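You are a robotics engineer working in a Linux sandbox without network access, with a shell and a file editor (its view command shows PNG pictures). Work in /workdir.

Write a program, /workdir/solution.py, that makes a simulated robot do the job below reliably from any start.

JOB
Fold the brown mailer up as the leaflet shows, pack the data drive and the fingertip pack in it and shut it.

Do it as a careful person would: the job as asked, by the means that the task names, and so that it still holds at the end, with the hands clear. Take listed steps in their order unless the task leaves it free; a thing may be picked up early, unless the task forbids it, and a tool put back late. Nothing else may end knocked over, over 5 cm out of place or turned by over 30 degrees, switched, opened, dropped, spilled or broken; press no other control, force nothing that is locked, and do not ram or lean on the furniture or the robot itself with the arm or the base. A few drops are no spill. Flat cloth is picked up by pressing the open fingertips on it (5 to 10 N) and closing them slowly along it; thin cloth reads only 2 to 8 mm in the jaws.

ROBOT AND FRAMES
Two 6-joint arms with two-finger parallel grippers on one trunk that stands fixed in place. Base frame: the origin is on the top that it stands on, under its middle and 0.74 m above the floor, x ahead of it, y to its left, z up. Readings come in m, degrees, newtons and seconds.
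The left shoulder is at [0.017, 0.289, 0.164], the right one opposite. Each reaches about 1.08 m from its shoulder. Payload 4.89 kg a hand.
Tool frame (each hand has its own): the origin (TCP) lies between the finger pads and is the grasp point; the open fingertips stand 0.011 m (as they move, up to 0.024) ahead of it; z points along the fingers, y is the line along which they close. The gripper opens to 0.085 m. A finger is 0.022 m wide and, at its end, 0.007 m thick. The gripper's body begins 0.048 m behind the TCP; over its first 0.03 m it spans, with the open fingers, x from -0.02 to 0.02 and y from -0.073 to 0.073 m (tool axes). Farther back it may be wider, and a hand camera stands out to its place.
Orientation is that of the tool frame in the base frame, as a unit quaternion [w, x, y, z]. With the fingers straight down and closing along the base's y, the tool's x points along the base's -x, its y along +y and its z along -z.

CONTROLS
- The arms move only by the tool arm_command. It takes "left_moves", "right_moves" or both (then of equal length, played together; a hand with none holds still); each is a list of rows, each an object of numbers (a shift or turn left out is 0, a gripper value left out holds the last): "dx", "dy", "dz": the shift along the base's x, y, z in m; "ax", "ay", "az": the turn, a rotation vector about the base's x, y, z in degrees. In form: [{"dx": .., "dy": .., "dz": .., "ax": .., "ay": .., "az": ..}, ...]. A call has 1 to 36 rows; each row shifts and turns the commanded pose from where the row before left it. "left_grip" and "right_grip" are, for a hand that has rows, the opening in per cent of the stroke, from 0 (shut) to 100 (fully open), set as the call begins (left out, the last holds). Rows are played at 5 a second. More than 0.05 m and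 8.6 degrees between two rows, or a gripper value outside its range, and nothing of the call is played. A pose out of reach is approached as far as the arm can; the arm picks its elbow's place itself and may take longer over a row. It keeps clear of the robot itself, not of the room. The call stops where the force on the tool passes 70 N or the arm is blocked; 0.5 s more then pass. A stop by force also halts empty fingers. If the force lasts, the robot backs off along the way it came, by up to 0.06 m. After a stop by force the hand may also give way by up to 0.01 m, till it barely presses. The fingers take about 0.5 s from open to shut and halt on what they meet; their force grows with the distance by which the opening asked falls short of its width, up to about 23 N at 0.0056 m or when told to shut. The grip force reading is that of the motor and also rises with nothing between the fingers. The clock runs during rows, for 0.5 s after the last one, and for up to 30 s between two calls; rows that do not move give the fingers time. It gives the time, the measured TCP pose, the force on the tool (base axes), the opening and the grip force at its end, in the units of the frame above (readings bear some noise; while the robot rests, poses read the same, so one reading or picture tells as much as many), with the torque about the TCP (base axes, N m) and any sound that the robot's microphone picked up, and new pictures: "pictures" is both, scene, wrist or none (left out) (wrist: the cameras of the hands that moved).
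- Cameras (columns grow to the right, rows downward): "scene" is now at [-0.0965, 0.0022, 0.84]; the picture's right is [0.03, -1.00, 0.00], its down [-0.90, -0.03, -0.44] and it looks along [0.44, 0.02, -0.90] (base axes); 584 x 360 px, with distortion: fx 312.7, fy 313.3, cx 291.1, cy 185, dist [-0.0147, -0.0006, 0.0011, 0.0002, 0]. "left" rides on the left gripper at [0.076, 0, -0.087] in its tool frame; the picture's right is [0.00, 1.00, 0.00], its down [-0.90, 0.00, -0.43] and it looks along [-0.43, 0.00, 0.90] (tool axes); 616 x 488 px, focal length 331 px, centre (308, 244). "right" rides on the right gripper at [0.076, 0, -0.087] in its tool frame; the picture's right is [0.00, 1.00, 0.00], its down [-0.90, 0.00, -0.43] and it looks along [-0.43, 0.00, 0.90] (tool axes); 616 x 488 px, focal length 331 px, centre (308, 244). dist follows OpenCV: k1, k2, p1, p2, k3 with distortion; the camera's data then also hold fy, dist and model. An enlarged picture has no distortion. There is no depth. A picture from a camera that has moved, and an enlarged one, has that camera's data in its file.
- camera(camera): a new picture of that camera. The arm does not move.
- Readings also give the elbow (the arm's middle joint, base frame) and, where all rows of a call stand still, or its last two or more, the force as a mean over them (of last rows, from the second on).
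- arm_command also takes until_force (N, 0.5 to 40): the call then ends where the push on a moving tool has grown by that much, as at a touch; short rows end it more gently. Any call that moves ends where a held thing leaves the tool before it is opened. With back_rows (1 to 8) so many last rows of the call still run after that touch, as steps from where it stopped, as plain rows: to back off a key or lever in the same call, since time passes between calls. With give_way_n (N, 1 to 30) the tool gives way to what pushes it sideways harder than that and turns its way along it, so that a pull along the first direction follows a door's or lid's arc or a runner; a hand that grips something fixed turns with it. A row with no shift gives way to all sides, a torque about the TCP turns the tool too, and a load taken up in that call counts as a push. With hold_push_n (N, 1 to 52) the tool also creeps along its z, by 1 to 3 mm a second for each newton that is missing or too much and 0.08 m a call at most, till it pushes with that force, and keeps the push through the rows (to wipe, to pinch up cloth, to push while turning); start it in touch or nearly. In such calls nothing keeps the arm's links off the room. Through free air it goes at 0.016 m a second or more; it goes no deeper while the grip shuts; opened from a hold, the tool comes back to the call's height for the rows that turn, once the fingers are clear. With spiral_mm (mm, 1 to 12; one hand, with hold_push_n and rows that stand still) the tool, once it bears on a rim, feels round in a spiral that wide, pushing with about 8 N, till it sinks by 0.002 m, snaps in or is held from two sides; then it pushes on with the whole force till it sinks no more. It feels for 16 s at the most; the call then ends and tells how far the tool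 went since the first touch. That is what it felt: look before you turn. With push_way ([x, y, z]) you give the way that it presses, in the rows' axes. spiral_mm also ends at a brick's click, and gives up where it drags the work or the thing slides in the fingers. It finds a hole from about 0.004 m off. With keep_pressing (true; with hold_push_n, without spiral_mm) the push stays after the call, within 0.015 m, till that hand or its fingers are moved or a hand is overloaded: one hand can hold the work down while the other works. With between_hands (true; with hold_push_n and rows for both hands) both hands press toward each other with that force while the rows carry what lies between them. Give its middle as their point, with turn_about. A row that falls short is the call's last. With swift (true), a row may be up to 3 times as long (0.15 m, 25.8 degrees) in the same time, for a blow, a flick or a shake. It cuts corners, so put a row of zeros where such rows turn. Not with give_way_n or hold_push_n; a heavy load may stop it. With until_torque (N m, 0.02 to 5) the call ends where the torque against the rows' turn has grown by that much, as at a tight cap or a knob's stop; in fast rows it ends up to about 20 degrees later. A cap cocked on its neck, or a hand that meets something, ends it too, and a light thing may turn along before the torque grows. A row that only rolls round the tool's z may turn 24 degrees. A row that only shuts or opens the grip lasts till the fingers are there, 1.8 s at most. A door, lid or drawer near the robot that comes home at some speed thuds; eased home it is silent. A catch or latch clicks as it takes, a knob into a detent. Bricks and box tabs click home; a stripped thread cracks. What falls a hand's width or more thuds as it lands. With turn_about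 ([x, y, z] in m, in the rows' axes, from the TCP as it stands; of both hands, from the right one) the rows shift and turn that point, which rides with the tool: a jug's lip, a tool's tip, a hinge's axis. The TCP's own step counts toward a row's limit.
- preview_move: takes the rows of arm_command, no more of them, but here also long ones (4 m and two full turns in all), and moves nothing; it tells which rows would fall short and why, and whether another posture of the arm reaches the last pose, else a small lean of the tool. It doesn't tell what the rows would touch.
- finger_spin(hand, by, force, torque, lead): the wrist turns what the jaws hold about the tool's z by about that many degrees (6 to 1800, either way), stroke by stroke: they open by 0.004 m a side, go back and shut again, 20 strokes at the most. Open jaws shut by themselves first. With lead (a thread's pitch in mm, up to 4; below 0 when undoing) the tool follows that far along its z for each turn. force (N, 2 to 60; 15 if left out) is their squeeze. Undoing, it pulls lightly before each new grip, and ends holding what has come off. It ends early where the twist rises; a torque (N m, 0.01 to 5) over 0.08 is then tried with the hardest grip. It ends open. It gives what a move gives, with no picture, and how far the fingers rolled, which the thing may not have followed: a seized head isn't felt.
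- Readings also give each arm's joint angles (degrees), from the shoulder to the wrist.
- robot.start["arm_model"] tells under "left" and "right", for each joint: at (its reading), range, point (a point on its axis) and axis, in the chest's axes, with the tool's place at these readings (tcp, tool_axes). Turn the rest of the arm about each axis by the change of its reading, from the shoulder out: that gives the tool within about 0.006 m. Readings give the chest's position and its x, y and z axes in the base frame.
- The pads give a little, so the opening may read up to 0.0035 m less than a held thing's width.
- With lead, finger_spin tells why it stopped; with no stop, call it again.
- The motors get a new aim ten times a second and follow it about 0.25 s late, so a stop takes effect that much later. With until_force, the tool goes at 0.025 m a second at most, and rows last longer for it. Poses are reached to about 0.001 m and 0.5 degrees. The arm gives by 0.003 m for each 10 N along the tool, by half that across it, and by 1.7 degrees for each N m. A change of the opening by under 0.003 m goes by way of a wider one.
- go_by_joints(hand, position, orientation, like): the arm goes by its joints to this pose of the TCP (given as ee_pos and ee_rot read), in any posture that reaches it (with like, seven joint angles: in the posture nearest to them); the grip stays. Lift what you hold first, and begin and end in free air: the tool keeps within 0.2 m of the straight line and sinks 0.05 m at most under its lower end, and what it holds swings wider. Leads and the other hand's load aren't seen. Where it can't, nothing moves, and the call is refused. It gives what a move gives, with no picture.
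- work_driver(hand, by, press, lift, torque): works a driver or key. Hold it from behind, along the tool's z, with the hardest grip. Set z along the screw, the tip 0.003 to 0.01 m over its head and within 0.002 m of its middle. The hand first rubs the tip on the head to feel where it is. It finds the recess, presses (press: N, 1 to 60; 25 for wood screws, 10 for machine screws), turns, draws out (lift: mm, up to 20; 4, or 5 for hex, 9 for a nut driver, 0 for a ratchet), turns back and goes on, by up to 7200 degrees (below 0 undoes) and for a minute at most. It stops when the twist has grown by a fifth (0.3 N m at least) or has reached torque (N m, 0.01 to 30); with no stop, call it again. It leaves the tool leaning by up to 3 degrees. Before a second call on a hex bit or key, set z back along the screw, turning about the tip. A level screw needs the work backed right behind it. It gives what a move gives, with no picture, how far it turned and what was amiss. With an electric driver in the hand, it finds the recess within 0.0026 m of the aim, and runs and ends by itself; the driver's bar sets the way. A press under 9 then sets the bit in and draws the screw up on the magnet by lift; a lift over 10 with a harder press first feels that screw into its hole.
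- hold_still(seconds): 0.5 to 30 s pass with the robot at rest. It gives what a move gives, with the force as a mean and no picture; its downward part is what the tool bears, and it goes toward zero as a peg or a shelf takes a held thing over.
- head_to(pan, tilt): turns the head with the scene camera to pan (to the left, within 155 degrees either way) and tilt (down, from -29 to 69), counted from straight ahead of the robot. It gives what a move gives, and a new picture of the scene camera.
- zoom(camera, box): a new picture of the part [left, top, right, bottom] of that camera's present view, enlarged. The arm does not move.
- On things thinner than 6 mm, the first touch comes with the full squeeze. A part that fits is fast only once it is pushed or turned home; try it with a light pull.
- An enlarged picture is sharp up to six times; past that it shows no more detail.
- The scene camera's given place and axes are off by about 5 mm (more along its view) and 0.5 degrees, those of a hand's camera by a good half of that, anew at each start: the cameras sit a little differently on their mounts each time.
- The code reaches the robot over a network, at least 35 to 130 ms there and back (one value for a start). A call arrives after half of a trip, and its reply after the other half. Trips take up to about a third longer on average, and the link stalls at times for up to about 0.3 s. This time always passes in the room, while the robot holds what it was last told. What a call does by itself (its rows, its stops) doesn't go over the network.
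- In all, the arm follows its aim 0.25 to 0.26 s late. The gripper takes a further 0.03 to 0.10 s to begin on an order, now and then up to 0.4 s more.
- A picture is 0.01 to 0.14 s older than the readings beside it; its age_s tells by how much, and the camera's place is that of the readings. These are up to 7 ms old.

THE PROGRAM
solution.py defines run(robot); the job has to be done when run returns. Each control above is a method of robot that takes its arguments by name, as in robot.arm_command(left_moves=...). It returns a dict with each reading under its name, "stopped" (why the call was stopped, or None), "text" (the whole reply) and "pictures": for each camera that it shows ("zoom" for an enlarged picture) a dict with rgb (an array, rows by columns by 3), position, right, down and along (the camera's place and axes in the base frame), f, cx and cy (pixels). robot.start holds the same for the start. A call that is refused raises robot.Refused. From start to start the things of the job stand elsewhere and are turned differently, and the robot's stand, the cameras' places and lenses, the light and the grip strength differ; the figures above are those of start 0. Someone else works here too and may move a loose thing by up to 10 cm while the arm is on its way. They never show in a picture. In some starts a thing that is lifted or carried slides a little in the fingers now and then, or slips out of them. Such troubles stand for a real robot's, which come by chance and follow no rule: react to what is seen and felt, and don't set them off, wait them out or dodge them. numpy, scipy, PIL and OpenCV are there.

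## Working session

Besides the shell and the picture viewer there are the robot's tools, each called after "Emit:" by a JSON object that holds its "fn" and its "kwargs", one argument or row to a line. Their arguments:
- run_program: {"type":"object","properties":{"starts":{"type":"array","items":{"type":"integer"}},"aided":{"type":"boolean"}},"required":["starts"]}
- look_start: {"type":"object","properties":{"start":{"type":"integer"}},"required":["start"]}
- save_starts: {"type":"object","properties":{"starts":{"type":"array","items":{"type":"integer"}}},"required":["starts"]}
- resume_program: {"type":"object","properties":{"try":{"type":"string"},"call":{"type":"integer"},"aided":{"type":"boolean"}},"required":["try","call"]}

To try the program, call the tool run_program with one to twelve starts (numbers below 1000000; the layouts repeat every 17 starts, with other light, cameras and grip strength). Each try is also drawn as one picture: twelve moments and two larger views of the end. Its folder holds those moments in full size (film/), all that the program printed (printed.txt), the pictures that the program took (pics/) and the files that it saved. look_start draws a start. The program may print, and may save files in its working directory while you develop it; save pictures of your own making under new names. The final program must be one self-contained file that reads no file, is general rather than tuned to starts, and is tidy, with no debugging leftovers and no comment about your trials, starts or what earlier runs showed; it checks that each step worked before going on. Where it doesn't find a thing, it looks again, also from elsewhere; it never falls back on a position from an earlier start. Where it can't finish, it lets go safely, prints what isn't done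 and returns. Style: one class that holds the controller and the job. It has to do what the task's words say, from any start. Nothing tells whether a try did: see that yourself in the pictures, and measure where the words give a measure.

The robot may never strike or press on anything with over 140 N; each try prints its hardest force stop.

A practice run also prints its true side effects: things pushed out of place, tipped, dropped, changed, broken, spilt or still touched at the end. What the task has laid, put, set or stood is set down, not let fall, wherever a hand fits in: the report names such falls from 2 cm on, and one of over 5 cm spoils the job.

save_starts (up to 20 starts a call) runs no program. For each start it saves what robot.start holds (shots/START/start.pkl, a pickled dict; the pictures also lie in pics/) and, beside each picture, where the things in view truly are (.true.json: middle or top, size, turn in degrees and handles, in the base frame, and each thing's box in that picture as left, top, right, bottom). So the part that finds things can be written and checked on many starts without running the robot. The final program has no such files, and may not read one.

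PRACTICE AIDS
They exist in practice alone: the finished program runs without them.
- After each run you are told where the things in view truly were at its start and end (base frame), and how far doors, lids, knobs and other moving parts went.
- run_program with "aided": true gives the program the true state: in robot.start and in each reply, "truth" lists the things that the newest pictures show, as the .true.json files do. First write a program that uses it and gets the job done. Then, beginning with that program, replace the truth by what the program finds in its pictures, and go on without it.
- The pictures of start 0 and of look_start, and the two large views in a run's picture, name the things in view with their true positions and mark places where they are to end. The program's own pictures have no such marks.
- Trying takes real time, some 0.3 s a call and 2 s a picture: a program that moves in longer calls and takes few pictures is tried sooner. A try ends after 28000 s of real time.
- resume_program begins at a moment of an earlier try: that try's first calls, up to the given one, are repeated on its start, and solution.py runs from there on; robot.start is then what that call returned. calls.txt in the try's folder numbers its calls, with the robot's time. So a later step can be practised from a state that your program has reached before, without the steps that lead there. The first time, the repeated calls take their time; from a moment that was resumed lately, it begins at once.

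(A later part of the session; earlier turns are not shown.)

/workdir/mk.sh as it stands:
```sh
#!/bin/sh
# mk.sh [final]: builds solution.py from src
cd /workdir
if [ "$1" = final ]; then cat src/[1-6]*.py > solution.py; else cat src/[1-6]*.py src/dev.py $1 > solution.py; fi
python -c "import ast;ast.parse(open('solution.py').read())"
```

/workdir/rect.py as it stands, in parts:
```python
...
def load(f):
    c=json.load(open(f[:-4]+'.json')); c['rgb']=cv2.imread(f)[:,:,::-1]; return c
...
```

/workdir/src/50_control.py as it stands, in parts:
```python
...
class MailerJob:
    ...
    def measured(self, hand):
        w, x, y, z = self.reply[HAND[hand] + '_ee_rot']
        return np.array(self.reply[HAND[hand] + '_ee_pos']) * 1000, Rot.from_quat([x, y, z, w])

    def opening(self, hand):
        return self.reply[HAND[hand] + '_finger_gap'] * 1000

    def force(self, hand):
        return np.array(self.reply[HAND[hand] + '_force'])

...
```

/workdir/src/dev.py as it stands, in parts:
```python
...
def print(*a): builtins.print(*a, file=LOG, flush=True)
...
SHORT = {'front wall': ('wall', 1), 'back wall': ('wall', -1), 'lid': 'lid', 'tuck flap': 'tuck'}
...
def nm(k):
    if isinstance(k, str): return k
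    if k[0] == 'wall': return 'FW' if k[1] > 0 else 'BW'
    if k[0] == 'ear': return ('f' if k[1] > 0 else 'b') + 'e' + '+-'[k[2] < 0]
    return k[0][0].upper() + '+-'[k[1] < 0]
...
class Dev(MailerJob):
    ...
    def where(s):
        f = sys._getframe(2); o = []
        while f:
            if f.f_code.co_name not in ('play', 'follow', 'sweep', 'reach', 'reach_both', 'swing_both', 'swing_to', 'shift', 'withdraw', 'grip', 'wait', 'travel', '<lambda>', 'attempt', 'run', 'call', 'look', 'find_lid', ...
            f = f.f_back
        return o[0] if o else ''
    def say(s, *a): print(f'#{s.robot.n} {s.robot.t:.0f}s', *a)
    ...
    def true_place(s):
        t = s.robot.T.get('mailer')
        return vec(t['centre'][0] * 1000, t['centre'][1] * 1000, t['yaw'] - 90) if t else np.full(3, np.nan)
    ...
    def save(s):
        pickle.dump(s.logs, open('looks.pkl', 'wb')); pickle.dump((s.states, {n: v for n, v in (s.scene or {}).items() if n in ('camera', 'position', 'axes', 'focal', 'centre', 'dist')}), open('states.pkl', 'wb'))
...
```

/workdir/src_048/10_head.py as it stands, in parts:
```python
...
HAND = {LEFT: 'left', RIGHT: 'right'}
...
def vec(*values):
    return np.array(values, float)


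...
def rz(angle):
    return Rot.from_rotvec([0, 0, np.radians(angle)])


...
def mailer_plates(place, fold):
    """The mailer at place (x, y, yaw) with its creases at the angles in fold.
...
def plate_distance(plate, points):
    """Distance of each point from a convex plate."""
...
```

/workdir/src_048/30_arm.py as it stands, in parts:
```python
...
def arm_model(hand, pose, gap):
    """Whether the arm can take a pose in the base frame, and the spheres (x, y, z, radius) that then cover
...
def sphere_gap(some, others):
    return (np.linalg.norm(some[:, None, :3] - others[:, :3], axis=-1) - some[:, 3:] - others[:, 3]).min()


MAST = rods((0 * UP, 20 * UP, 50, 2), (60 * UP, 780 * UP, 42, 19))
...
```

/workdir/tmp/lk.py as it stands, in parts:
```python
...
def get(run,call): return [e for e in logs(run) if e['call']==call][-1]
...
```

```bash
cd /workdir; grep -n -A32 "squeeze calls 7" runs/050_start143/log.txt | tail -34 | cut -c1-330; echo; head -22 runs/050_start140/log.txt | cut -c1-250; echo; grep -B6 -A10 "While" runs/050_start149/log.txt | cut -c1-250
```

```text
42:#219 525s squeeze calls 7
43-#222 528s L side_locked:1487 [304.  -2. -49.] moved [-1.  0.  0.] err [nan nan nan] q0.96 
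44-#224 532s f seat_tabs:1476 l[-7. -2. 25.] g0 heard: click, click
45-#228 536s L side_locked:1487 [305.  -2. -49.] moved [ 0.  0. -0.] err [nan nan nan] q0.97 
46-#237 556s L square_up:1398 [292.   1.  -0.] moved [-1.  1. -0.] err [nan nan nan] q0.92 
47-#237 556s transfer data -1 (25, 180, 0, 0) 0 [288. -34.  -0.]
48-#242 568s I close_on:1151 data True true [nan nan nan] err [nan nan nan] tilt None z None
49-#251 592s f lower:1172 stopped in row 9 (right hand): touch
50-#257 607s inside data [ -3. -34.] None
51-#260 607s L square_up:1398 [292.   1.  -0.] moved [ 0.  0. -0.] err [nan nan nan] q0.92 
52-#260 607s transfer fing 1 (25, 180, 0, 0) 0 [288.  36.  -0.]
53-#265 619s I close_on:1151 fing True true [nan nan nan] err [nan nan nan] tilt None z None
54-#267 622s f close_on:1156 stopped in row 5 (left hand): touch
55-While packing the fingertip pack: a finger meets something on the way down to the fingertip pack
56-#275 635s L square_up:1398 [292.   1.  -0.] moved [-0. -0.  0.] err [nan nan nan] q0.92 
57-#279 648s inside fing None None
58-#280 648s I find_item:1076 fing False true [nan nan nan] err [nan nan nan] tilt None z None
59-#283 654s I find_item:1086 fing True true [nan nan nan] err [nan nan nan] tilt None z None
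60-#284 659s transfer fing -1 (25, 180, 0, 0) 0 [288.  36.  -0.]
61-#288 668s I close_on:1151 fing True true [nan nan nan] err [nan nan nan] tilt None z None
62-#290 671s f close_on:1156 the right forearm leant on something, up to 64 N
63-#291 672s f close_on:1160 the right forearm leant on something, up to 70 N | stopped in row 1 (right hand): the arm was blocked (forearm on something outside)
64-While packing the fingertip pack: stopped in row 1 (right hand): the arm was blocked (forearm on something outside); the commanded pose is now the measured one
65-#292 673s f clear_hands:952 the right forearm leant on something, up to 6 N
66-#293 674s f clear_hands:952 the right forearm leant on something, up to 9 N
67-#294 676s f clear_hands:955 the right forearm leant on something, up to 9 N
68-#299 683s L square_up:1398 [291.   2.   0.] moved [-0.  1.  0.] err [nan nan nan] q0.92 
69-#303 696s inside fing None None
70-#304 696s I find_item:1076 fing False true [nan nan nan] err [nan nan nan] tilt None z None
71-#307 701s I find_item:1086 fing True true [nan nan nan] err [nan nan nan] tilt None z None
72-#308 707s transfer fing 1 (45, 180, 0, 0) 0 [300. 405.   0.]
73-#313 720s I close_on:1151 fing True true [nan nan nan] err [nan nan nan] tilt None z None
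74-#321 734s f lower:1172 stopped in row 3 (left hand): touch

#9 11s I survey:1047 data True true [nan nan nan] err [nan nan nan] tilt None z None
#9 11s I survey:1047 fing False true [nan nan nan] err [nan nan nan] tilt None z None
#13 30s I find_item:1086 fing False true [nan nan nan] err [nan nan nan] tilt None z None
#17 41s I find_item:1086 fing False true [nan nan nan] err [nan nan nan] tilt None z None
#21 51s I find_item:1086 fing True true [nan nan nan] err [nan nan nan] tilt None z None
#22 56s survey [297. 178. -30.] err [nan, nan, nan] edge 438.0
#25 56s L fold_end_walls:1330 [298. 178. -30.] moved [ 0. -0.  0.] err [nan nan nan] q0.90 
#25 56s turn 1 [375. -30. -90.] 57 []
#26 56s I find_item:1076 data True true [nan nan nan] err [nan nan nan] tilt None z None
#26 56s transfer data -1 (10, 0, 0, 0) 180 [ 300. -405.    0.]
#30 68s I close_on:1151 data True true [nan nan nan] err [nan nan nan] tilt None z None
#32 72s f close_on:1156 stopped in row 5 (right hand): touch
While folding the front and back walls: a finger meets something on the way down to the data drive
#39 79s L fold_end_walls:1330 [298. 178. -30.] moved [-0.  0. -0.] err [nan nan nan] q0.93 
#39 79s turn 1 [375. -30. -90.] 57 []
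#40 79s I find_item:1076 data True true [nan nan nan] err [nan nan nan] tilt None z None
#40 79s transfer data -1 (10, 180, 0, 0) 180 [ 300. -405.    0.]
#45 98s I close_on:1151 data True true [nan nan nan] err [nan nan nan] tilt None z None
#54 123s f lower:1172 stopped in row 3 (right hand): touch
#60 136s I find_item:1076 data False true [nan nan nan] err [nan nan nan] tilt None z None
#63 139s I find_item:1086 data True true [nan nan nan] err [nan nan nan] tilt None z None
#67 144s L turn_blank:1303 [298. 178. -30.] moved [ 0. -0.  0.] err [nan nan nan] q0.91 

#196 429s L side_locked:1487 [305.   1.  50.] moved [-1. -0. -0.] err [nan nan nan] q0.96 
#198 434s f seat_tabs:1476 r[-3.  7. 21.] g0 heard: click, click
#202 437s L side_locked:1487 [305.   1.  50.] moved [0. 0. 0.] err [nan nan nan] q0.97 
#211 458s L square_up:1398 [291.  -1.   0.] moved [-1. -1.  0.] err [nan nan nan] q0.93 
#211 458s transfer data -1 (25, 180, 0, 0) 0 [287. -36.   0.]
#216 470s I close_on:1151 data True true [nan nan nan] err [nan nan nan] tilt None z None
While packing the data drive: the data drive is not in the jaws
#230 494s L square_up:1398 [291.  -1.   0.] moved [0. 0. 0.] err [nan nan nan] q0.93 
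#234 507s inside data None None
#235 507s I find_item:1076 data False true [nan nan nan] err [nan nan nan] tilt None z None
#238 511s I find_item:1086 data True true [nan nan nan] err [nan nan nan] tilt None z None
#239 515s transfer data -1 (25, 180, 0, 0) 0 [287. -36.   0.]
#244 526s I close_on:1151 data True true [nan nan nan] err [nan nan nan] tilt None z None
#253 552s f lower:1172 stopped in row 9 (right hand): touch
#259 568s inside data [ -3. -36.] None
#262 568s L square_up:1398 [291.  -2.   0.] moved [ 0. -1. -0.] err [nan nan nan] q0.92 
#262 568s transfer fing 1 (25, 180, 0, 0) 0 [287.  33.   0.]
```

```bash
cd /workdir; cat src/30_arm.py; python - <<'E'
import pickle
for s in (141,142,144):
    L=pickle.load(open(f'runs/050_start{s}/looks.pkl','rb'))
    print(s,[(l['where'].split(':')[0][:6],round(l['after'][2].get(('wall',-1),0)),round(l['after'][2].get(('wall',1),0))) for l in L if l['kind']=='look'][:24])
E
```

```text
# ---------------------------------------------------------------- arm and gripper

def tip_reach(gap):
    """How far the fingertips stand ahead of the TCP."""
    return float(np.interp(gap, [0, 20, 40, 60, 75, 85], [23.8, 23.8, 22.3, 18.9, 14.6, 11]))


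def tip_corners(turn, gap=0):
    return turn.apply([(a * 11, b * (gap / 2 + 7), tip_reach(gap)) for a in (1, -1) for b in (1, -1)])


def with_tip_at(point, turn, gap=0):
    return np.asarray(point, float) - turn.apply(tip_reach(gap) * UP), turn


def touching(point, normal, turn, gap=0):
    """The pose whose fingertips, centred over point, just touch the plane there with this outer normal."""
    corners, normal = tip_corners(turn, gap), np.asarray(normal, float)
    middle = corners.mean(0)
    return np.asarray(point, float) - middle - normal * ((corners - middle) @ normal).min(), turn


def pointing(along, x):
    """The tool's rotation from the way that its fingers point and, roughly, its x axis."""
    along, x = np.asarray(along, float) / np.linalg.norm(along), np.asarray(x, float)
    x = x - along * (x @ along)
    x /= np.linalg.norm(x)
    return Rot.from_matrix(np.c_[x, np.cross(along, x), along])


def leaning(hand, forward=0, outward=0, yaw=90):
    """Fingers down, wrist leant forward and outward; the camera is behind at yaw 0 and outside at 90."""
    return ry(forward) * rx(-hand * outward) * rz(-hand * yaw) * DOWN


def shifted(pose, *shift):
    return pose[0] + vec(*shift), pose[1]


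def column(pose, heights):
    return [shifted(pose, 0, 0, height) for height in heights]


def withdrawn(pose, distance):
    return pose[0] - pose[1].apply(distance * UP), pose[1]


def hinged(pose, point, turn):
    return point + turn.apply(pose[0] - point), turn * pose[1]


def line(start, end, step=40, count=None):
    twist = (end[1] * start[1].inv()).as_rotvec()
    count = count or int(max(np.linalg.norm(end[0] - start[0]) / step, np.degrees(np.linalg.norm(twist)) / 7.5)) + 1
    return [(start[0] + (end[0] - start[0]) * f, Rot.from_rotvec(twist * f) * start[1])
            for f in np.arange(1, count + 1) / count]


def wrist_frame(hand, pose):
    """Shoulder, wrist, and the arm's plane (ahead, aside, down the wrist's link) for a pose in the base frame."""
    along = pose[1].apply(UP)
    shoulder, wrist = vec(60, 420 * hand, 164), pose[0] - 242 * along
    x, y, _ = wrist - shoulder
    pan = np.arctan2(y, x) + hand * np.arcsin(134 / max(np.hypot(x, y), 134))
    ahead, aside = vec(np.cos(pan), np.sin(pan), 0), hand * vec(np.sin(pan), -np.cos(pan), 0)
    pitch = np.arctan2(-along @ ahead, -along[2])
    return shoulder, wrist, ahead, aside, ahead * np.cos(pitch) - UP * np.sin(pitch)


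def wrist_roll(hand, pose):
    """The last joint's angle, about the tool's z."""
    link, (x, _, along) = wrist_frame(hand, pose)[-1], pose[1].as_matrix().T
    return np.degrees(np.arctan2(np.cross(x, link) @ along, -link @ x))


def swing(hand, start, end, count=None):
    """A straight path in the base frame that turns the tool the way that keeps its last joint in range."""
    a, b = start[1].apply(UP), end[1].apply(UP)
    tilt = np.cross(a, b)
    tilt *= np.arctan2(np.linalg.norm(tilt), a @ b) / (np.linalg.norm(tilt) + 1e-9)
    first, last = wrist_roll(hand, start), wrist_roll(hand, end)
    turning = np.degrees(np.linalg.norm(tilt)) + abs(last - first)
    count = count or int(max(np.linalg.norm(end[0] - start[0]) / 40, turning / 7)) + 1
    path = []
    for f in np.arange(1, count + 1) / count:
        position, turn = start[0] + (end[0] - start[0]) * f, Rot.from_rotvec(tilt * f) * start[1]
        path.append((position, turn * rz(first + (last - first) * f - wrist_roll(hand, (position, turn)))))
    return path


def arm_model(hand, pose, gap):
    """Whether the arm can take a pose in the base frame, and the spheres (x, y, z, radius) that then cover
    the upper arm, the lower arm, the gripper and its fingers."""
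    shoulder, wrist, ahead, aside, link = wrist_frame(hand, pose)
    along = pose[1].apply(UP)
    cuff = wrist - 100 * link - 134 * aside
    out = cuff - shoulder
    bend = np.arccos(np.clip((out @ out - 425 ** 2 - 392 ** 2) / (2 * 425 * 392), -1, 1))
    lift = np.arctan2(out @ ahead, out[2]) - np.arctan2(392 * np.sin(bend), 425 + 392 * np.cos(bend))
    nod = np.degrees(lift + bend - np.arctan2(-link[2], link @ ahead))
    reached = (np.hypot(*(wrist - shoulder)[:2]) > 150 and 15 < np.degrees(bend) < 156 and -60 < nod < 265
               and abs(along @ aside) < 0.97 and abs(wrist_roll(hand, pose)) < 170)
    upper = ahead * np.sin(lift) + UP * np.cos(lift)
    elbow = shoulder + 425 * upper

    def on_tool(*point):
        return pose[0] + turn @ point

    tip, half, turn = tip_reach(gap), gap / 2, pose[1].as_matrix()
    upper_arm = rods((shoulder - 140 * UP, shoulder + 20 * UP, 66, 4),
                     (shoulder + 38 * aside, shoulder + 158 * aside, 60, 4),
                     (shoulder + 138 * aside, elbow + 138 * aside, 52, 10),
                     (elbow + 27 * aside, elbow + 147 * aside, 55, 3))
    lower_arm = rods((elbow, cuff, 40, 11), (cuff - 13 * aside, cuff + 127 * aside, 40, 5),
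                     (wrist - 110 * link, wrist + 10 * link, 40, 4))
    gripper = rods((wrist - 20 * along, on_tool(0, 0, -105), 40, 6), (on_tool(0, -50, -75), on_tool(0, 50, -75), 20, 5),
                   (on_tool(80, 0, -98), on_tool(45, 0, -112), 21, 2), (on_tool(-42, 0, -92), on_tool(-42, 0, -110), 20, 2))
    fingers = rods(*[(on_tool(0, s * (half + 3), tip - 10), on_tool(0, s * (half + 22), tip - 55), 11, 6) for s in (1, -1)])
    open_hand = rods((wrist, on_tool(0, 0, -105), 48, 5), (on_tool(0, -59, -55), on_tool(0, 59, -55), 26, 4),
                     (on_tool(0, -46, 0), on_tool(0, 46, 0), 17, 3))
    reached &= sphere_gap(open_hand, upper_arm[:-3]) > 35
    return reached, (upper_arm, lower_arm, gripper, fingers)


def rods(*rods):
    """Rows of spheres, each row given by its two ends, the radius and their number."""
    return np.array([(*(a + (b - a) * i / (count - 1)), radius) for a, b, radius, count in rods for i in range(count)])


def sphere_gap(some, others):
    return (np.linalg.norm(some[:, None, :3] - others[:, :3], axis=-1) - some[:, 3:] - others[:, 3]).min()


MAST = rods((0 * UP, 20 * UP, 50, 2), (60 * UP, 780 * UP, 42, 19))


def clearance(hand, pose, gap, other, plates, edge, load=None):
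    """The least room (mm) that an arm has beyond its margins; below 0 where the pose won't do.

    other are the spheres of the other arm, edge is the table's, load a carried thing's spheres in the tool frame.
    """
    reached, (upper, lower, body, fingers) = arm_model(hand, pose, gap)
    if not reached:
        return -100
    if load is not None:
        fingers = np.vstack([fingers, np.c_[pose[0] + pose[1].apply(load[:, :3]), load[:, 3]]])
    arm = np.vstack([upper[4:], lower, body])

    def above_table(spheres):
        return (np.hypot(np.maximum(spheres[:, 0] - edge, 0), np.maximum(spheres[:, 2], 0)) - spheres[:, 3]).min()

    room = min(sphere_gap(np.vstack([lower[11:], body]), upper[:-3]) - 18, sphere_gap(fingers, upper) - 10,
               sphere_gap(arm, MAST) - 5, sphere_gap(fingers, MAST) - 3, above_table(arm) - 8,
               3 * (above_table(fingers) + 6), sphere_gap(np.vstack([arm, fingers]), other) - 22,
               (arm[:, 0] - arm[:, 3]).min() - (edge - ROOM_DEPTH) - 25)
    for plate in plates:
        if room > -20:
            room = min(room, (plate_distance(plate, arm[:, :3]) - arm[:, 3]).min() - 4,
                       (plate_distance(plate, fingers[:, :3]) - fingers[:, 3]).min())
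    return room


def path_clearance(hand, path, *surroundings):
    room = np.inf
    for pose in path[::-1]:
        room = min(room, clearance(hand, pose, *surroundings))
        if room < 0:
            break
    return room


def route(hand, start, end, *surroundings):
    """A free path in the base frame: straight, or by a point further up or out. None if there is none.

    From a start that is itself too near something, the path may not come any nearer.
    """
    least = min(clearance(hand, start, *surroundings) - 3, 0)
    direct = swing(hand, start, end)
    middle = swing(hand, start, end, 2)[0]
    detours = [[shifted(start, x, 0, z)] for x, z in ((0, 70), (70, 30))]
    detours += [[shifted(middle, x, hand * y, z)] for x, y, z in ((60, 0, 40), (130, 0, 60), (60, 0, 160), (200, 60, 160))]
    detours += [[shifted(start, x, 0, z), shifted(end, x, 0, z)] for x, z in ((0, 120), (100, 100), (60, 220))]
    detours += [[(vec(x, hand * y, z), parked(hand)[1])] for x, y, z in itertools.product((400, 520), (0, 150, -150), (200, 330))]
    for stops in [[]] + detours:
        stops = [start, *stops, end]
        path = direct if len(stops) == 2 else [pose for a, b in zip(stops, stops[1:]) for pose in swing(hand, a, b)]
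        if all(clearance(hand, pose, *surroundings) >= (least if i < 4 else 0) for i, pose in enumerate(path)):
            return path
    return None


def parked(hand):
    """Out of the way, with the hand's camera on the mailer."""
    return vec(430, 320 * hand, 260), leaning(hand, 12, 22)


def overview(hand, x, y, lean, yaw):
    return vec(x, y * hand, 285), leaning(hand, lean, 0, yaw)


def rows_between(start, end):
    turn = np.degrees((end[1] * start[1].inv()).magnitude())
    return int(max(np.linalg.norm(end[0] - start[0]) / 48, turn / 8.4)) + 1


def alike(one, other):
    return np.linalg.norm(one[0] - other[0]) < 10 and np.degrees((one[1] * other[1].inv()).magnitude()) < 4


def as_rows(poses):
    steps = [np.r_[(b[0] - a[0]) / 1000, np.degrees((b[1] * a[1].inv()).as_rotvec())] for a, b in zip(poses, poses[1:])]
    return [dict(zip(('dx', 'dy', 'dz', 'ax', 'ay', 'az'), step.tolist())) for step in steps]


def nearest_on(poses, pose):
    """The row of a path, and the pose within it, that are nearest to a pose."""
    fine = [(row, between) for row, (a, b) in enumerate(zip(poses, poses[1:])) for between in [a] + line(a, b, 0.3)]
    return min(fine, key=lambda entry: np.linalg.norm(entry[1][0] - pose[0]))


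141 [('fold_e', 0, 0), ('turn_b', 0, 0), ('fold_e', 0, 0), ('fold_e', 0, 0), ('fold_e', 82, 75), ('hold_f', 82, 75), ('hold_f', 80, 90), ('close_', 87, 90), ('close_', 72, 91), ('side_l', 83, 90), ('close_', 81, 78), ('hold_f', 81, 78), ('hold_f', 78, 90), ('close_', 78, 90), ('close_', 77, 90), ('side_l', 83, 90), ('close_', 82, 78), ('hold_f', 82, 78), ('hold_f', 80, 90), ('close_', 80, 90), ('close_', 78, 90), ('side_l', 83, 90), ('close_', 82, 78), ('hold_f', 82, 78)]
142 [('fold_e', 0, 0), ('turn_b', 0, 0), ('fold_e', 0, 0), ('fold_e', 0, 0), ('fold_e', 84, 75), ('hold_f', 84, 76), ('hold_f', 82, 89), ('close_', 80, 89), ('close_', 75, 90), ('side_l', 85, 90), ('side_l', 85, 90), ('close_', 86, 90), ('hold_f', 85, 90), ('hold_f', 85, 90), ('close_', 85, 90), ('close_', 85, 90), ('side_l', 86, 89), ('side_l', 86, 89), ('square', 86, 89), ('square', 86, 89), ('square', 86, 89), ('hold_t', 86, 89), ('hold_t', 86, 89), ('fold_w', 87, 89)]
144 [('fold_e', 0, 0), ('turn_b', 0, 0), ('turn_b', 0, 0), ('fold_e', 0, 0), ('fold_e', 0, 0), ('fold_e', 84, 75), ('hold_f', 84, 75), ('hold_f', 82, 89), ('close_', 79, 90), ('close_', 72, 91), ('side_l', 86, 90), ('side_l', 86, 90), ('close_', 86, 90), ('hold_f', 86, 90), ('hold_f', 86, 90), ('close_', 86, 90), ('close_', 85, 90), ('side_l', 86, 90), ('side_l', 86, 90), ('square', 86, 90), ('square', 86, 90), ('square', 86, 89), ('hold_t', 86, 90), ('hold_t', 86, 90)]
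```

```bash
cd /workdir; ls runs/050_start143/pics | grep png | tail -42 | tr '\n' ' '; ls runs/050_start143/film; python - <<'E'
import pickle,numpy as np
src=''.join(open(f'src/{n}').read() for n in ('10_head.py','20_pictures.py','30_arm.py','40_poses.py'))
exec(src)
np.set_printoptions(precision=0,suppress=True)
S,_=pickle.load(open('runs/050_start143/states.pkl','rb'))
for n in sorted(S):
    if 262<=n<=300:
        s=pickle.loads(S[n]); print(n,{h:s['aim'][h][0] for h in (1,-1)},s['items'].get('fingertip pack'),s['place'],s['edge'])
s=pickle.loads(S[290]); print(s['fold'])
ok,(up,lo,bo,fi)=arm_model(-1,s['aim'][-1],85)
print(lo); print('mast',sphere_gap(lo,MAST))
for k,p in mailer_plates(s['place'],s['fold']).items(): print(k,round((plate_distance(p,lo[:,:3])-lo[:,3]).min()), round((plate_distance(p,up[:,:3])-up[:,3]).min()),end='; ')
E
```

```text
344_zoom.png 346_left.png 347_zoom.png 353_left.png 354_zoom.png 368_zoom.png 373_left.png 374_zoom.png 388_left.png 391_left.png 392_right.png 393_zoom.png 395_zoom.png 398_zoom.png 410_left.png 411_right.png 412_zoom.png 413_left.png 415_right.png 416_zoom.png 418_zoom.png 421_zoom.png 433_left.png 434_right.png 435_zoom.png 436_left.png 437_right.png 438_zoom.png 441_zoom.png 444_zoom.png 450_left.png 451_zoom.png 454_left.png 455_zoom.png 458_scene.png 464_scene.png 467_scene.png 470_scene.png 475_scene.png 481_left.png 482_right.png 483_zoom.png 00_0s.png
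01_45s.png
02_98s.png
03_150s.png
04_224s.png
05_278s.png
06_384s.png
07_485s.png
08_681s.png
09_926s.png
10_940s.png
11_973s.png
263 {1: array([289., 349.,  95.]), -1: array([ 430., -320.,  260.])} [288. 358. -80.] [292.   1.  -0.] 388.0
266 {1: array([289., 348.,  48.]), -1: array([ 430., -320.,  260.])} [287. 357. -80.] [292.   1.  -0.] 388.0
267 {1: array([289., 348.,  33.]), -1: array([ 430., -320.,  260.])} [287. 357. -80.] [292.   1.  -0.] 388.0
268 {1: array([289., 348.,  73.]), -1: array([ 430., -320.,  260.])} [287. 357. -80.] [292.   1.  -0.] 388.0
269 {1: array([289., 348.,  73.]), -1: array([ 430., -320.,  260.])} [287. 357. -80.] [292.   1.  -0.] 388.0
270 {1: array([294., 319., 137.]), -1: array([ 430., -320.,  260.])} [287. 357. -80.] [292.   1.  -0.] 388.0
272 {1: array([430., 320., 260.]), -1: array([ 430., -320.,  260.])} [287. 357. -80.] [292.   1.  -0.] 388.0
276 {1: array([430., 321., 261.]), -1: array([ 430., -320.,  260.])} [287. 357. -80.] [292.   1.  -0.] 388.0
277 {1: array([412.,  21., 285.]), -1: array([ 429., -319.,  260.])} [287. 357. -80.] [292.   1.  -0.] 388.0
279 {1: array([430., 320., 260.]), -1: array([ 429., -319.,  260.])} [287. 357. -80.] [292.   1.  -0.] 388.0
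281 {1: array([400., 200., 285.]), -1: array([ 429., -319.,  260.])} [287. 357. -80.] [292.   1.  -0.] 388.0
284 {1: array([430., 320., 260.]), -1: array([ 429., -319.,  260.])} [228. 374. -83.] [292.   1.  -0.] 388.0
285 {1: array([600., 200., 400.]), -1: array([ 429., -319.,  260.])} [228. 374. -83.] [292.   1.  -0.] 388.0
286 {1: array([600., 200., 400.]), -1: array([229., 365.,  95.])} [228. 374. -83.] [292.   1.  -0.] 388.0
289 {1: array([600., 200., 400.]), -1: array([229., 363.,  48.])} [228. 372. -83.] [292.   1.  -0.] 388.0
290 {1: array([600., 200., 400.]), -1: array([229., 363.,  25.])} [228. 372. -83.] [292.   1.  -0.] 388.0
292 {1: array([600., 200., 400.]), -1: array([230., 366.,  36.])} [228. 372. -83.] [292.   1.  -0.] 388.0
293 {1: array([600., 200., 400.]), -1: array([230., 366.,  36.])} [228. 372. -83.] [292.   1.  -0.] 388.0
294 {1: array([600., 200., 400.]), -1: array([233., 336.,  99.])} [228. 372. -83.] [292.   1.  -0.] 388.0
295 {1: array([600., 200., 400.]), -1: array([ 430., -320.,  260.])} [228. 372. -83.] [292.   1.  -0.] 388.0
296 {1: array([430., 320., 260.]), -1: array([ 428., -318.,  257.])} [228. 372. -83.] [292.   1.  -0.] 388.0
300 {1: array([430., 320., 260.]), -1: array([ 428., -318.,  257.])} [228. 372. -83.] [291.   2.   0.] 388.0
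{('outer', 1): 90, ('outer', -1): 90, ('wall', 1): 89, ('wall', -1): np.float64(86.17749348379093), 'lid': 0, ('ear', -1, -1): 89, ('ear', 1, -1): 89, ('top', -1): 88, ('inner', -1): 92, ('ear', -1, 1): 89, ('ear', 1, 1): 89, ('top', 1): 88, ('inner', 1): 92}
[[ 192. -148.  463.   40.]
 [ 205. -122.  438.   40.]
 [ 218.  -95.  412.   40.]
 [ 231.  -68.  387.   40.]
 [ 244.  -41.  361.   40.]
 [ 257.  -15.  336.   40.]
 [ 270.   12.  310.   40.]
 [ 283.   39.  285.   40.]
 [ 296.   66.  259.   40.]
 [ 309.   93.  234.   40.]
 [ 322.  119.  208.   40.]
 [ 333.  114.  208.   40.]
 [ 302.  129.  208.   40.]
 [ 270.  144.  208.   40.]
 [ 239.  160.  208.   40.]
 [ 207.  175.  208.   40.]
 [ 197.  170.  205.   40.]
 [ 213.  203.  219.   40.]
 [ 230.  237.  234.   40.]
 [ 246.  270.  248.   40.]]
mast 155.60369190897669
floor 165 288; ('wall', 1) 107 367; ('wall', -1) 114 288; lid 28 213; tuck 32 170; ('ear', 1, 1) 107 439; ('ear', -1, 1) 110 406; ('outer', 1) 104 406; ('top', 1) 102 404; ('inner', 1) 104 404; ('wing', 1) 4 304; ('ear', 1, -1) 222 326; ('ear', -1, -1) 222 287; ('outer', -1) 219 286; ('top', -1) 215 289; ('inner', -1) 215 294; ('wing', -1) 133 215; 
```

```bash
cd /workdir; cp -r src src_050; grep -l leant runs/04*/log.txt runs/05*/log.txt runs/04*/printed.txt 2>/dev/null; grep -h leant runs/04*/log.txt runs/04*/printed.txt | cut -c1-140 | head
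cat > src/x_roll2.py <<'E'

class XRoll(Dev):
    N = 3
    def steps(s): return [(a, b, min(c, 2)) if 'side' in a else (a, b, c) for a, b, c in super().steps()[:s.N]]
    def play(s, paths, *a, **k):
        r = super().play(paths, *a, **k); w = s.where()
        if w.split(':')[0] in ('roll_side', 'squeeze_side', 'right_back_wall') and s.reply is not getattr(s, 'shown', None):
            s.shown = s.reply
            h = list(paths)[0]; F = lambda x: rz(-s.place[2]).apply(s.force(x)) * vec(1, h, 1)
            lag = rz(-s.place[2]).apply(s.measured(h)[0] - s.aim[h][0]) * vec(1, h, 1)
            o = f"g{s.opening(h):.1f}/{s.gap[h]:.0f} G{s.reply[HAND[h] + '_grip_force']:.0f} F{F(h)} H{F(-h)} d{lag}"
            if s.gap[h] or s.opening(h) > 1 or np.linalg.norm(F(h)) > 1.5:
                s.robot.new = {}; s.robot.camera(camera='scene')
                if s.gap[h] or s.opening(h) > 1: s.robot.camera(camera=HAND[-h]); s.robot.camera(camera=HAND[h])
                T = {SHORT[n]: t['now'] for n, t in s.robot.new.items() if n in SHORT}
                m = s.robot.T['mailer']
                s.say('R', w[:4] + w[-3:], o, s.true_place() - s.place, f"z{m['centre'][2]*1000:.1f} t{m['tilt']:.1f}", *[f'{nm(k)}{T[k]:.0f}' for k in (('outer', h), ('top', h), ('inner', h), ('wall', -1), ('wall', 1), ('ear', -1, h), ('ear', 1, h)) if k in T])
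        return r
def run(robot):
    job = XRoll(robot)
    try: job.run()
    finally: job.save()
E
./mk.sh src/x_roll2.py
```

```text
runs/042_start36/log.txt
runs/050_start143/log.txt
#304 676s f tuck_in:1516 the left upper arm leant on something, up to 100 N | hardest press of base, trunk or arm so far: 39 N | stopped in 
#306 679s f clear_hands:917 the left upper arm leant on something, up to 68 N | hardest press of base, trunk or arm so far: 67 N | stopped i
#320 705s f tuck_in:1516 the left upper arm leant on something, up to 137 N | hardest press of base, trunk or arm so far: 97 N | stopped in 
#321 707s f clear_hands:914 the left upper arm leant on something, up to 42 N | hardest press of base, trunk or arm so far: 97 N
#322 708s f clear_hands:917 the left upper arm leant on something, up to 39 N | hardest press of base, trunk or arm so far: 97 N | stopped i
#336 734s f tuck_in:1516 the left upper arm leant on something, up to 119 N | hardest press of base, trunk or arm so far: 97 N | stopped in 
#351 762s f tuck_in:1516 the left upper arm leant on something, up to 251 N | hardest press of base, trunk or arm so far: 209 N | stopped in
```

Emit:
{"fn": "run_program", "kwargs": {
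  "starts": [141,142],
  "aided": true
}}

```text
start 141: the program ran to its end; ended at 299 s after 164 calls; force stops 0; side effects: none; picture: runs/051_start141/film.png
truly, at the start (base frame, m): brown mailer middle [0.227, 0.051, 0.002], turned 108.0 degrees; data drive middle [0.226, -0.377, 0.008], turned 58.0 degrees; brown mailer inside top [0.223, 0.05, 0.003], turned 108.0 degrees; fingertip pack middle [0.207, 0.379, 0.01], turned 145.0 degrees; brown mailer left front ear middle [0.361, -0.048, 0.002], turned to -0.0 degrees (shut 90.0, open 0.0); brown mailer left inner wall middle [0.291, -0.148, 0.002], turned to 0.0 degrees (shut 90.0, open 0.0); brown mailer left wall top middle [0.281, -0.115, 0.002], turned to 0.0 degrees (shut 90.0, open 0.0); brown mailer left outer wall middle [0.27, -0.082, 0.002], turned to 0.0 degrees (shut 90.0, open 0.0); brown mailer front wall middle [0.32, 0.081, 0.002], turned to 0.0 degrees (shut 90.0, open 0.0)
truly, at the end (base frame, m): brown mailer middle [0.303, -0.033, 0.002], turned 90.0 degrees; data drive middle [0.226, -0.377, 0.008], turned 58.0 degrees; brown mailer inside top [0.299, -0.033, 0.003], turned 90.0 degrees; fingertip pack middle [0.207, 0.379, 0.01], turned 145.0 degrees; brown mailer left lid wing middle [0.224, -0.153, 0.131], turned to 1.4 degrees (shut 90.0, open 0.0); brown mailer left wall top middle [0.303, -0.138, 0.065], turned to 84.4 degrees (shut 90.0, open 0.0); brown mailer left front ear middle [0.34, -0.138, 0.032], turned to 89.6 degrees (shut 90.0, open 0.0); brown mailer left outer wall middle [0.303, -0.141, 0.033], turned to 89.6 degrees (shut 90.0, open 0.0); brown mailer left inner wall middle [0.303, -0.134, 0.034], turned to 94.9 degrees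 (shut 90.0, open 0.0); brown mailer right front ear middle [0.37, 0.102, 0.032], turned to -0.0 degrees (shut 90.0, open 0.0); brown mailer right inner wall middle [0.302, 0.176, 0.003], turned to 0.0 degrees (shut 90.0, open 0.0); brown mailer right lid wing middle [0.223, 0.088, 0.13], turned to 0.1 degrees (shut 90.0, open 0.0); brown mailer right wall top middle [0.302, 0.142, 0.002], turned to 0.1 degrees (shut 90.0, open 0.0); brown mailer right outer wall middle [0.302, 0.107, 0.002], turned to 0.5 degrees (shut 90.0, open 0.0); brown mailer tuck flap middle [0.215, -0.033, 0.221], turned to 0.0 degrees (shut 90.0, open 0.0); brown mailer front wall middle [0.37, -0.033, 0.033], turned to 88.7 degrees (shut 90.0, open 0.0)
truly, parts that move: brown mailer left front ear turns from 90 (shut) to 0 (open) degrees: -0 at the start, -6.5 to 151.6 on the way, 89.6 at the end; brown mailer left inner wall turns from 90 (shut) to 0 (open) degrees: 0 at the start, 0 to 109.1 on the way, 94.9 at the end; brown mailer left wall top turns from 90 (shut) to 0 (open) degrees: 0 at the start, -0.1 to 90.5 on the way, 84.4 at the end; brown mailer left outer wall turns from 90 (shut) to 0 (open) degrees: 0 at the start, -3.8 to 90.4 on the way, 89.6 at the end; brown mailer front wall turns from 90 (shut) to 0 (open) degrees: 0 at the start, 0 to 134.3 on the way, 88.7 at the end; brown mailer right front ear turns from 90 (shut) to 0 (open) degrees: -0 at the start, -0 to 0.1 on the way, -0 at the end; brown mailer right outer wall turns from 90 (shut) to 0 (open) degrees: 0 at the start, -0.9 to 1.4 on the way, 0.5 at the end; brown mailer left back ear turns from 90 (shut) to 0 (open) degrees: 0 at the start, -25.2 to 146.7 on the way, 89.6 at the end

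start 142: the program ran to its end; ended at 292 s after 166 calls; force stops 0; side effects: none; picture: runs/051_start142/film.png
truly, at the start (base frame, m): brown mailer middle [0.261, -0.047, 0.002], turned 70.0 degrees; brown mailer inside top [0.258, -0.045, 0.003], turned 70.0 degrees; fingertip pack middle [0.162, 0.283, 0.01], turned -114.0 degrees; brown mailer right front ear middle [0.399, 0.046, 0.002], turned to -0.0 degrees (shut 90.0, open 0.0); brown mailer right inner wall middle [0.334, 0.15, 0.002], turned to 0.0 degrees (shut 90.0, open 0.0); brown mailer right wall top middle [0.322, 0.117, 0.002], turned to 0.0 degrees (shut 90.0, open 0.0); brown mailer right outer wall middle [0.31, 0.085, 0.002], turned to 0.0 degrees (shut 90.0, open 0.0); brown mailer front wall middle [0.353, -0.081, 0.002], turned to 0.0 degrees (shut 90.0, open 0.0); brown mailer right back ear middle [0.217, 0.113, 0.002], turned to 0.0 degrees (shut 90.0, open 0.0)
truly, at the end (base frame, m): brown mailer middle [0.304, 0.034, 0.002], turned 90.0 degrees; data drive middle [0.245, -0.449, 0.008], turned -172.0 degrees; brown mailer inside top [0.3, 0.034, 0.003], turned 90.0 degrees; fingertip pack middle [0.162, 0.283, 0.01], turned -114.0 degrees; brown mailer right lid wing middle [0.227, 0.154, 0.131], turned to 1.4 degrees (shut 90.0, open 0.0); brown mailer right wall top middle [0.304, 0.139, 0.065], turned to 89.2 degrees (shut 90.0, open 0.0); brown mailer right front ear middle [0.341, 0.139, 0.032], turned to 89.6 degrees (shut 90.0, open 0.0); brown mailer right outer wall middle [0.304, 0.143, 0.033], turned to 89.5 degrees (shut 90.0, open 0.0); brown mailer right inner wall middle [0.304, 0.135, 0.034], turned to 90.1 degrees (shut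 90.0, open 0.0); brown mailer left inner wall middle [0.305, -0.175, 0.003], turned to 0.2 degrees (shut 90.0, open 0.0); brown mailer left front ear middle [0.372, -0.101, 0.032], turned to -0.0 degrees (shut 90.0, open 0.0); brown mailer right back ear middle [0.265, 0.139, 0.034], turned to 89.5 degrees (shut 90.0, open 0.0); brown mailer left lid wing middle [0.228, -0.087, 0.131], turned to 0.0 degrees (shut 90.0, open 0.0); brown mailer left wall top middle [0.305, -0.141, 0.002], turned to 0.4 degrees (shut 90.0, open 0.0); brown mailer tuck flap middle [0.22, 0.034, 0.222], turned to -0.0 degrees (shut 90.0, open 0.0); brown mailer left outer wall middle [0.305, -0.106, 0.002], turned to 0.5 degrees (shut 90.0, open 0.0)
truly, parts that move: brown mailer right front ear turns from 90 (shut) to 0 (open) degrees: -0 at the start, -3.8 to 151.5 on the way, 89.6 at the end; brown mailer right inner wall turns from 90 (shut) to 0 (open) degrees: 0 at the start, 0 to 109.5 on the way, 90.1 at the end; brown mailer right wall top turns from 90 (shut) to 0 (open) degrees: 0 at the start, -0.1 to 99.1 on the way, 89.2 at the end; brown mailer right outer wall turns from 90 (shut) to 0 (open) degrees: 0 at the start, -3.3 to 90.4 on the way, 89.5 at the end; brown mailer front wall turns from 90 (shut) to 0 (open) degrees: 0 at the start, -0.2 to 133.8 on the way, 88.6 at the end; brown mailer right back ear turns from 90 (shut) to 0 (open) degrees: 0 at the start, -28.6 to 146.7 on the way, 89.5 at the end; brown mailer left front ear turns from 90 (shut) to 0 (open) degrees: -0 at the start, -0 to 0.1 on the way, -0 at the end; brown mailer left outer wall turns from 90 (shut) to 0 (open) degrees: 0 at the start, -0.8 to 0.8 on the way, 0.5 at the end
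```

```bash
cd /workdir; for s in 141 142; do echo == $s; cut -c1-200 runs/051_start$s/log.txt | sed -n '5,60p'; done
```

```text
== 141
#13 22s turn -1 [324.  90.  90.] 47 []
#17 32s L turn_blank:1309 [226.  52.  18.] moved [ 0. -0. -0.] err [-1.  1. -0.] q0.89 
#30 58s L fold_end_walls:1337 [320.  90.  89.] moved [-4. -0. -1.] err [-2.  1. -0.] q0.99 
#35 66s L fold_end_walls:1356 [321.  90.  89.] moved [ 1. -0. -0.] err [-1.  1. -0.] q0.98 
#44 101s grip 19.1
#47 113s f overfold_back_wall:1376 l[ 9. -4.  4.] g3 r[-15.   6.  15.] g0 
#54 132s L fold_end_walls:1367 [304.  46.  83.] moved [-10.  16.  -7.] err [-2.  1. -0.] q0.90 fe--1 be--11 FW74 BW82
#57 136s L hold_front_wall:1390 [304.  46.  83.] moved [0. 0. 0.] err [-2.  1. -0.] q0.91 be+-11
#61 144s L hold_front_wall:1394 [305.  46.  83.] moved [ 1.  1. -0.] err [-2.  0. -0.] q0.87 FW89
#63 149s L close_side:1498 [304.  -3.  50.] moved [-0. -3.  0.] err [-2.  0.  0.] q0.64 
#80 199s L close_side:1503 [305.  -2.  50.] moved [ 1.  1. -0.] err [-0.  1.  0.] q0.88 fe-89 be-84 BW73
#93 236s R roll441 g0.0/0 G14 F[1. 2. 1.] H[-1. -2.  4.] d[-0.  1.  2.] [-1. -2. -0.] z4.0 t1.0 O-89 T-1 I-1 BW79 FW89 be-89 fe-90
#98 241s R roll443 g49.6/50 G0 F[ 0.  1. -1.] H[-1. -2.  3.] d[2. 1. 2.] [ 0. -1. -0.] z3.0 t1.0 O-87 T-1 I-1 BW79 FW89 be-89 fe-89
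#102 243s R roll445 g80.9/80 G1 F[ 1.  3. -1.] H[-1. -2.  4.] d[1. 1. 0.] [-1. -2. -1.] z4.0 t1.0 O-87 T-2 I-2 BW79 FW89 be-89 fe-89
#106 247s R roll448 g80.9/80 G1 F[1. 0. 3.] H[-0. -1.  1.] d[-1.  1.  1.] [-2. -1. -1.] z2.0 t0.0 O-90 T-71 I-14 BW81 FW89 be-97 fe-90
#110 249s R roll448 g55.6/55 G1 F[1. 0. 2.] H[-0. -2.  3.] d[0. 2. 0.] [-1. -1. -1.] z2.0 t0.0 O-90 T-77 I-45 BW83 FW89 be-94 fe-90
#114 251s R roll448 g38.2/38 G1 F[ 1. -1.  2.] H[-1. -0. -0.] d[0. 2. 0.] [-1. -1. -0.] z2.0 t0.0 O-88 T-86 I-61 BW84 FW89 be-89 fe-90
#114 251s roll g81[1. 0. 3.] g56[1. 0. 2.] g38[ 1. -1.  2.]
#118 253s R sque460 g38.5/38 G2 F[-0.  3.  2.] H[-1. -3.  1.] d[0. 1. 0.] [-1. -1. -0.] z2.0 t0.0 O-90 T-90 I-62 BW85 FW89 be-91 fe-91
#119 256s f squeeze_side:1460 stopped in row 4 (right hand): the held thing left the tool
#123 257s R sque460 g28.9/28 G1 F[1. 2. 0.] H[0. 0. 1.] d[ 0. -0.  0.] [-1. -1. -0.] z2.0 t0.0 O-90 T-90 I-70 BW85 FW89 be-91 fe-90
#127 259s R sque460 g22.7/19 G9 F[ 1. -1.  2.] H[0. 2. 0.] d[ 0. -1.  1.] [-1. -1. -0.] z2.0 t0.0 O-89 T-84 I-82 BW85 FW89 be-90 fe-90
#131 261s R sque461 g9.8/0 G20 F[-1.  4.  3.] H[-2. -3.  1.] d[-0.  1.  1.] [-2. -0. -1.] z2.0 t0.0 O-90 T-71 I-109 BW84 FW89 be-90 fe-90
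#135 262s R sque467 g9.8/0 G20 F[0. 1. 3.] H[-0. -2. -1.] d[-0. -0.  1.] [-2. -0. -0.] z2.0 t0.0 O-90 T-71 I-109 BW84 FW89 be-90 fe-90
#139 264s R sque468 g9.1/8 G3 F[0. 1. 1.] H[ 0. -3.  1.] d[-0.  0. -0.] [-1. -0. -0.] z2.0 t0.0 O-90 T-75 I-106 BW84 FW89 be-90 fe-90
#143 266s R sque469 g11.9/12 G0 F[-0.  1. -0.] H[ 0.  0. -0.] d[-0.  0. -0.] [-1. -1. -0.] z2.0 t0.0 O-90 T-75 I-104 BW84 FW89 be-90 fe-90
#143 266s squeeze calls 29
#147 268s R roll454 g40.0/40 G0 F[-0. -0. -0.] H[0. 0. 0.] d[-0.  0. -0.] [-1. -1. -0.] z2.0 t0.0 O-90 T-75 I-104 BW84 FW89 be-90 fe-90
#151 269s R roll455 g40.0/40 G0 F[-0. -1. -1.] H[ 1. -0. -0.] d[-2. -2. -0.] [-1. -1. -0.] z2.0 t0.0 O-90 T-75 I-104 BW84 FW89 be-90 fe-90
#152 269s L side_locked:1487 [302.  -2.  50.] moved [-2. -0. -0.] err [-2.  1. -0.] q0.93 T-75/88 I-104/92 O-90 BW84
#154 274s f seat_tabs:1476 r[-4.  5. 21.] g0 heard: click, click
#158 278s L side_locked:1487 [302.  -2.  50.] moved [ 0.  0. -0.] err [-2.  1. -0.] q0.94 T-84
The mailer is folded, packed and shut.
== 142
#13 22s turn 1 [324. -90. -90.] 42 []
#17 34s L turn_blank:1309 [260. -47. -20.] moved [-0.  1.  0.] err [-1.  0. -0.] q0.87 
#30 57s L fold_end_walls:1337 [321. -90. -89.] moved [-3. -0.  1.] err [-2. -1. -0.] q0.97 
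#35 65s L fold_end_walls:1356 [321. -90. -89.] moved [-0.  0.  0.] err [-2. -1. -0.] q0.71 be+3 fe+4
#44 100s grip 25.7
#47 112s f overfold_back_wall:1376 l[-17.  -8.  18.] g0 r[10.  5.  6.] g3 
#54 131s L fold_end_walls:1367 [306. -39. -86.] moved [-8. -9.  4.] err [-2. -0. -1.] q0.90 fe+-1 be+-13 FW75 BW84
#57 135s L hold_front_wall:1390 [306. -39. -86.] moved [-0.  0.  0.] err [-2. -0. -1.] q0.89 
#61 142s L hold_front_wall:1394 [303. -39. -86.] moved [-2.  1. -0.] err [-3. -1. -1.] q0.88 FW88 be--13
#63 147s L close_side:1498 [303.   1. -50.] moved [-1.  1. -0.] err [-2.  0. -0.] q0.73 
#80 194s L close_side:1503 [304.   1. -50.] moved [ 1. -1.  0.] err [-1. -0. -0.] q0.84 fe+89 be+86 BW77
#93 231s R roll441 g0.2/0 G21 F[-1.  2. -0.] H[-0. -2.  1.] d[1. 2. 1.] [1. 0. 0.] z3.0 t1.0 O+88 T+1 I+1 BW85 FW88 be+89 fe+90
#98 236s R roll443 g50.5/50 G0 F[1. 1. 0.] H[-0. -0. -0.] d[1. 1. 1.] [0. 1. 0.] z3.0 t1.0 O+87 T+1 I+1 BW84 FW88 be+89 fe+89
#102 238s R roll445 g80.8/80 G0 F[ 1.  1. -1.] H[-0. -1.  0.] d[ 2.  2. -1.] [0. 1. 1.] z3.0 t1.0 O+87 T+3 I+2 BW84 FW88 be+89 fe+89
#106 242s R roll448 g80.8/80 G1 F[ 1. -1.  2.] H[-1.  0.  0.] d[1. 1. 1.] [-1.  0.  1.] z2.0 t1.0 O+90 T+75 I+10 BW84 FW88 be+90 fe+90
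#110 244s R roll448 g55.1/55 G1 F[1. 0. 3.] H[-1. -1. -2.] d[1. 2. 2.] [0. 0. 0.] z2.0 t1.0 O+90 T+97 I+21 BW86 FW88 be+90 fe+90
#111 246s f roll_side:1448 stopped in row 4 (left hand): the held thing left the tool
#112 247s f roll_side:1448 stopped in row 3 (left hand): the held thing left the tool
#113 248s f roll_side:1448 stopped in row 2 (left hand): the held thing left the tool
#117 249s R roll448 g38.9/38 G2 F[-1.  0.  3.] H[ 0. -1. -1.] d[1. 1. 1.] [-1.  0.  0.] z2.0 t0.0 O+90 T+99 I+45 BW86 FW89 be+90 fe+90
#117 249s roll g81[ 1. -1.  2.] g55[1. 0. 3.] g39[-1.  0.  3.]
#121 250s R sque460 g39.1/38 G2 F[0. 2. 4.] H[-0. -2. -1.] d[0. 1. 1.] [-1.  0.  0.] z2.0 t0.0 O+90 T+99 I+52 BW86 FW89 be+90 fe+90
#125 252s R sque460 g29.2/28 G4 F[-1. -1.  3.] H[-0. -1. -1.] d[0. 0. 1.] [0. 1. 0.] z2.0 t0.0 O+90 T+99 I+60 BW86 FW89 be+90 fe+90
#129 254s R sque460 g22.5/19 G11 F[ 2. -2.  3.] H[-1.  2. -1.] d[-0. -1.  1.] [0. 1. 0.] z2.0 t0.0 O+89 T+85 I+82 BW86 FW88 be+90 fe+90
#133 256s R sque461 g9.9/0 G26 F[1. 4. 6.] H[-0. -3.  1.] d[0. 2. 2.] [-1.  0.  0.] z2.0 t0.0 O+90 T+71 I+110 BW86 FW89 be+90 fe+90
#137 257s R sque467 g9.9/0 G26 F[-1. -0.  6.] H[-0. -3.  0.] d[0. 0. 2.] [-1.  0.  0.] z2.0 t0.0 O+90 T+71 I+109 BW86 FW89 be+90 fe+90
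#141 259s R sque468 g9.9/8 G5 F[0. 1. 0.] H[-0. -1.  1.] d[0. 1. 2.] [-1.  0.  0.] z2.0 t0.0 O+90 T+79 I+101 BW85 FW89 be+90 fe+90
#145 261s R sque469 g12.3/12 G0 F[-1.  1.  0.] H[-1. -0.  0.] d[0. 1. 2.] [0. 0. 0.] z2.0 t0.0 O+90 T+80 I+100 BW85 FW89 be+90 fe+90
#145 261s squeeze calls 28
#149 262s R roll454 g39.9/40 G0 F[-0.  0. -1.] H[-1. -0. -0.] d[0. 1. 2.] [0. 0. 0.] z2.0 t0.0 O+90 T+80 I+100 BW85 FW89 be+90 fe+90
#153 264s R roll455 g39.9/40 G0 F[ 0. -1. -0.] H[0. 0. 0.] d[-0. -1.  2.] [0. 0. 0.] z2.0 t0.0 O+90 T+80 I+99 BW85 FW89 be+90 fe+90
#154 264s L side_locked:1487 [302.   1. -50.] moved [-2.  0.  0.] err [-2.  0.  0.] q0.94 T+80/88 I+99/92 O+90 BW85
#156 268s f seat_tabs:1476 l[-3. -5. 20.] g0 heard: click, click
#160 272s L side_locked:1487 [302.   1. -50.] moved [ 0. -0. -0.] err [-2. -0.  0.] q0.93 T+89
The mailer is folded, packed and shut.
```

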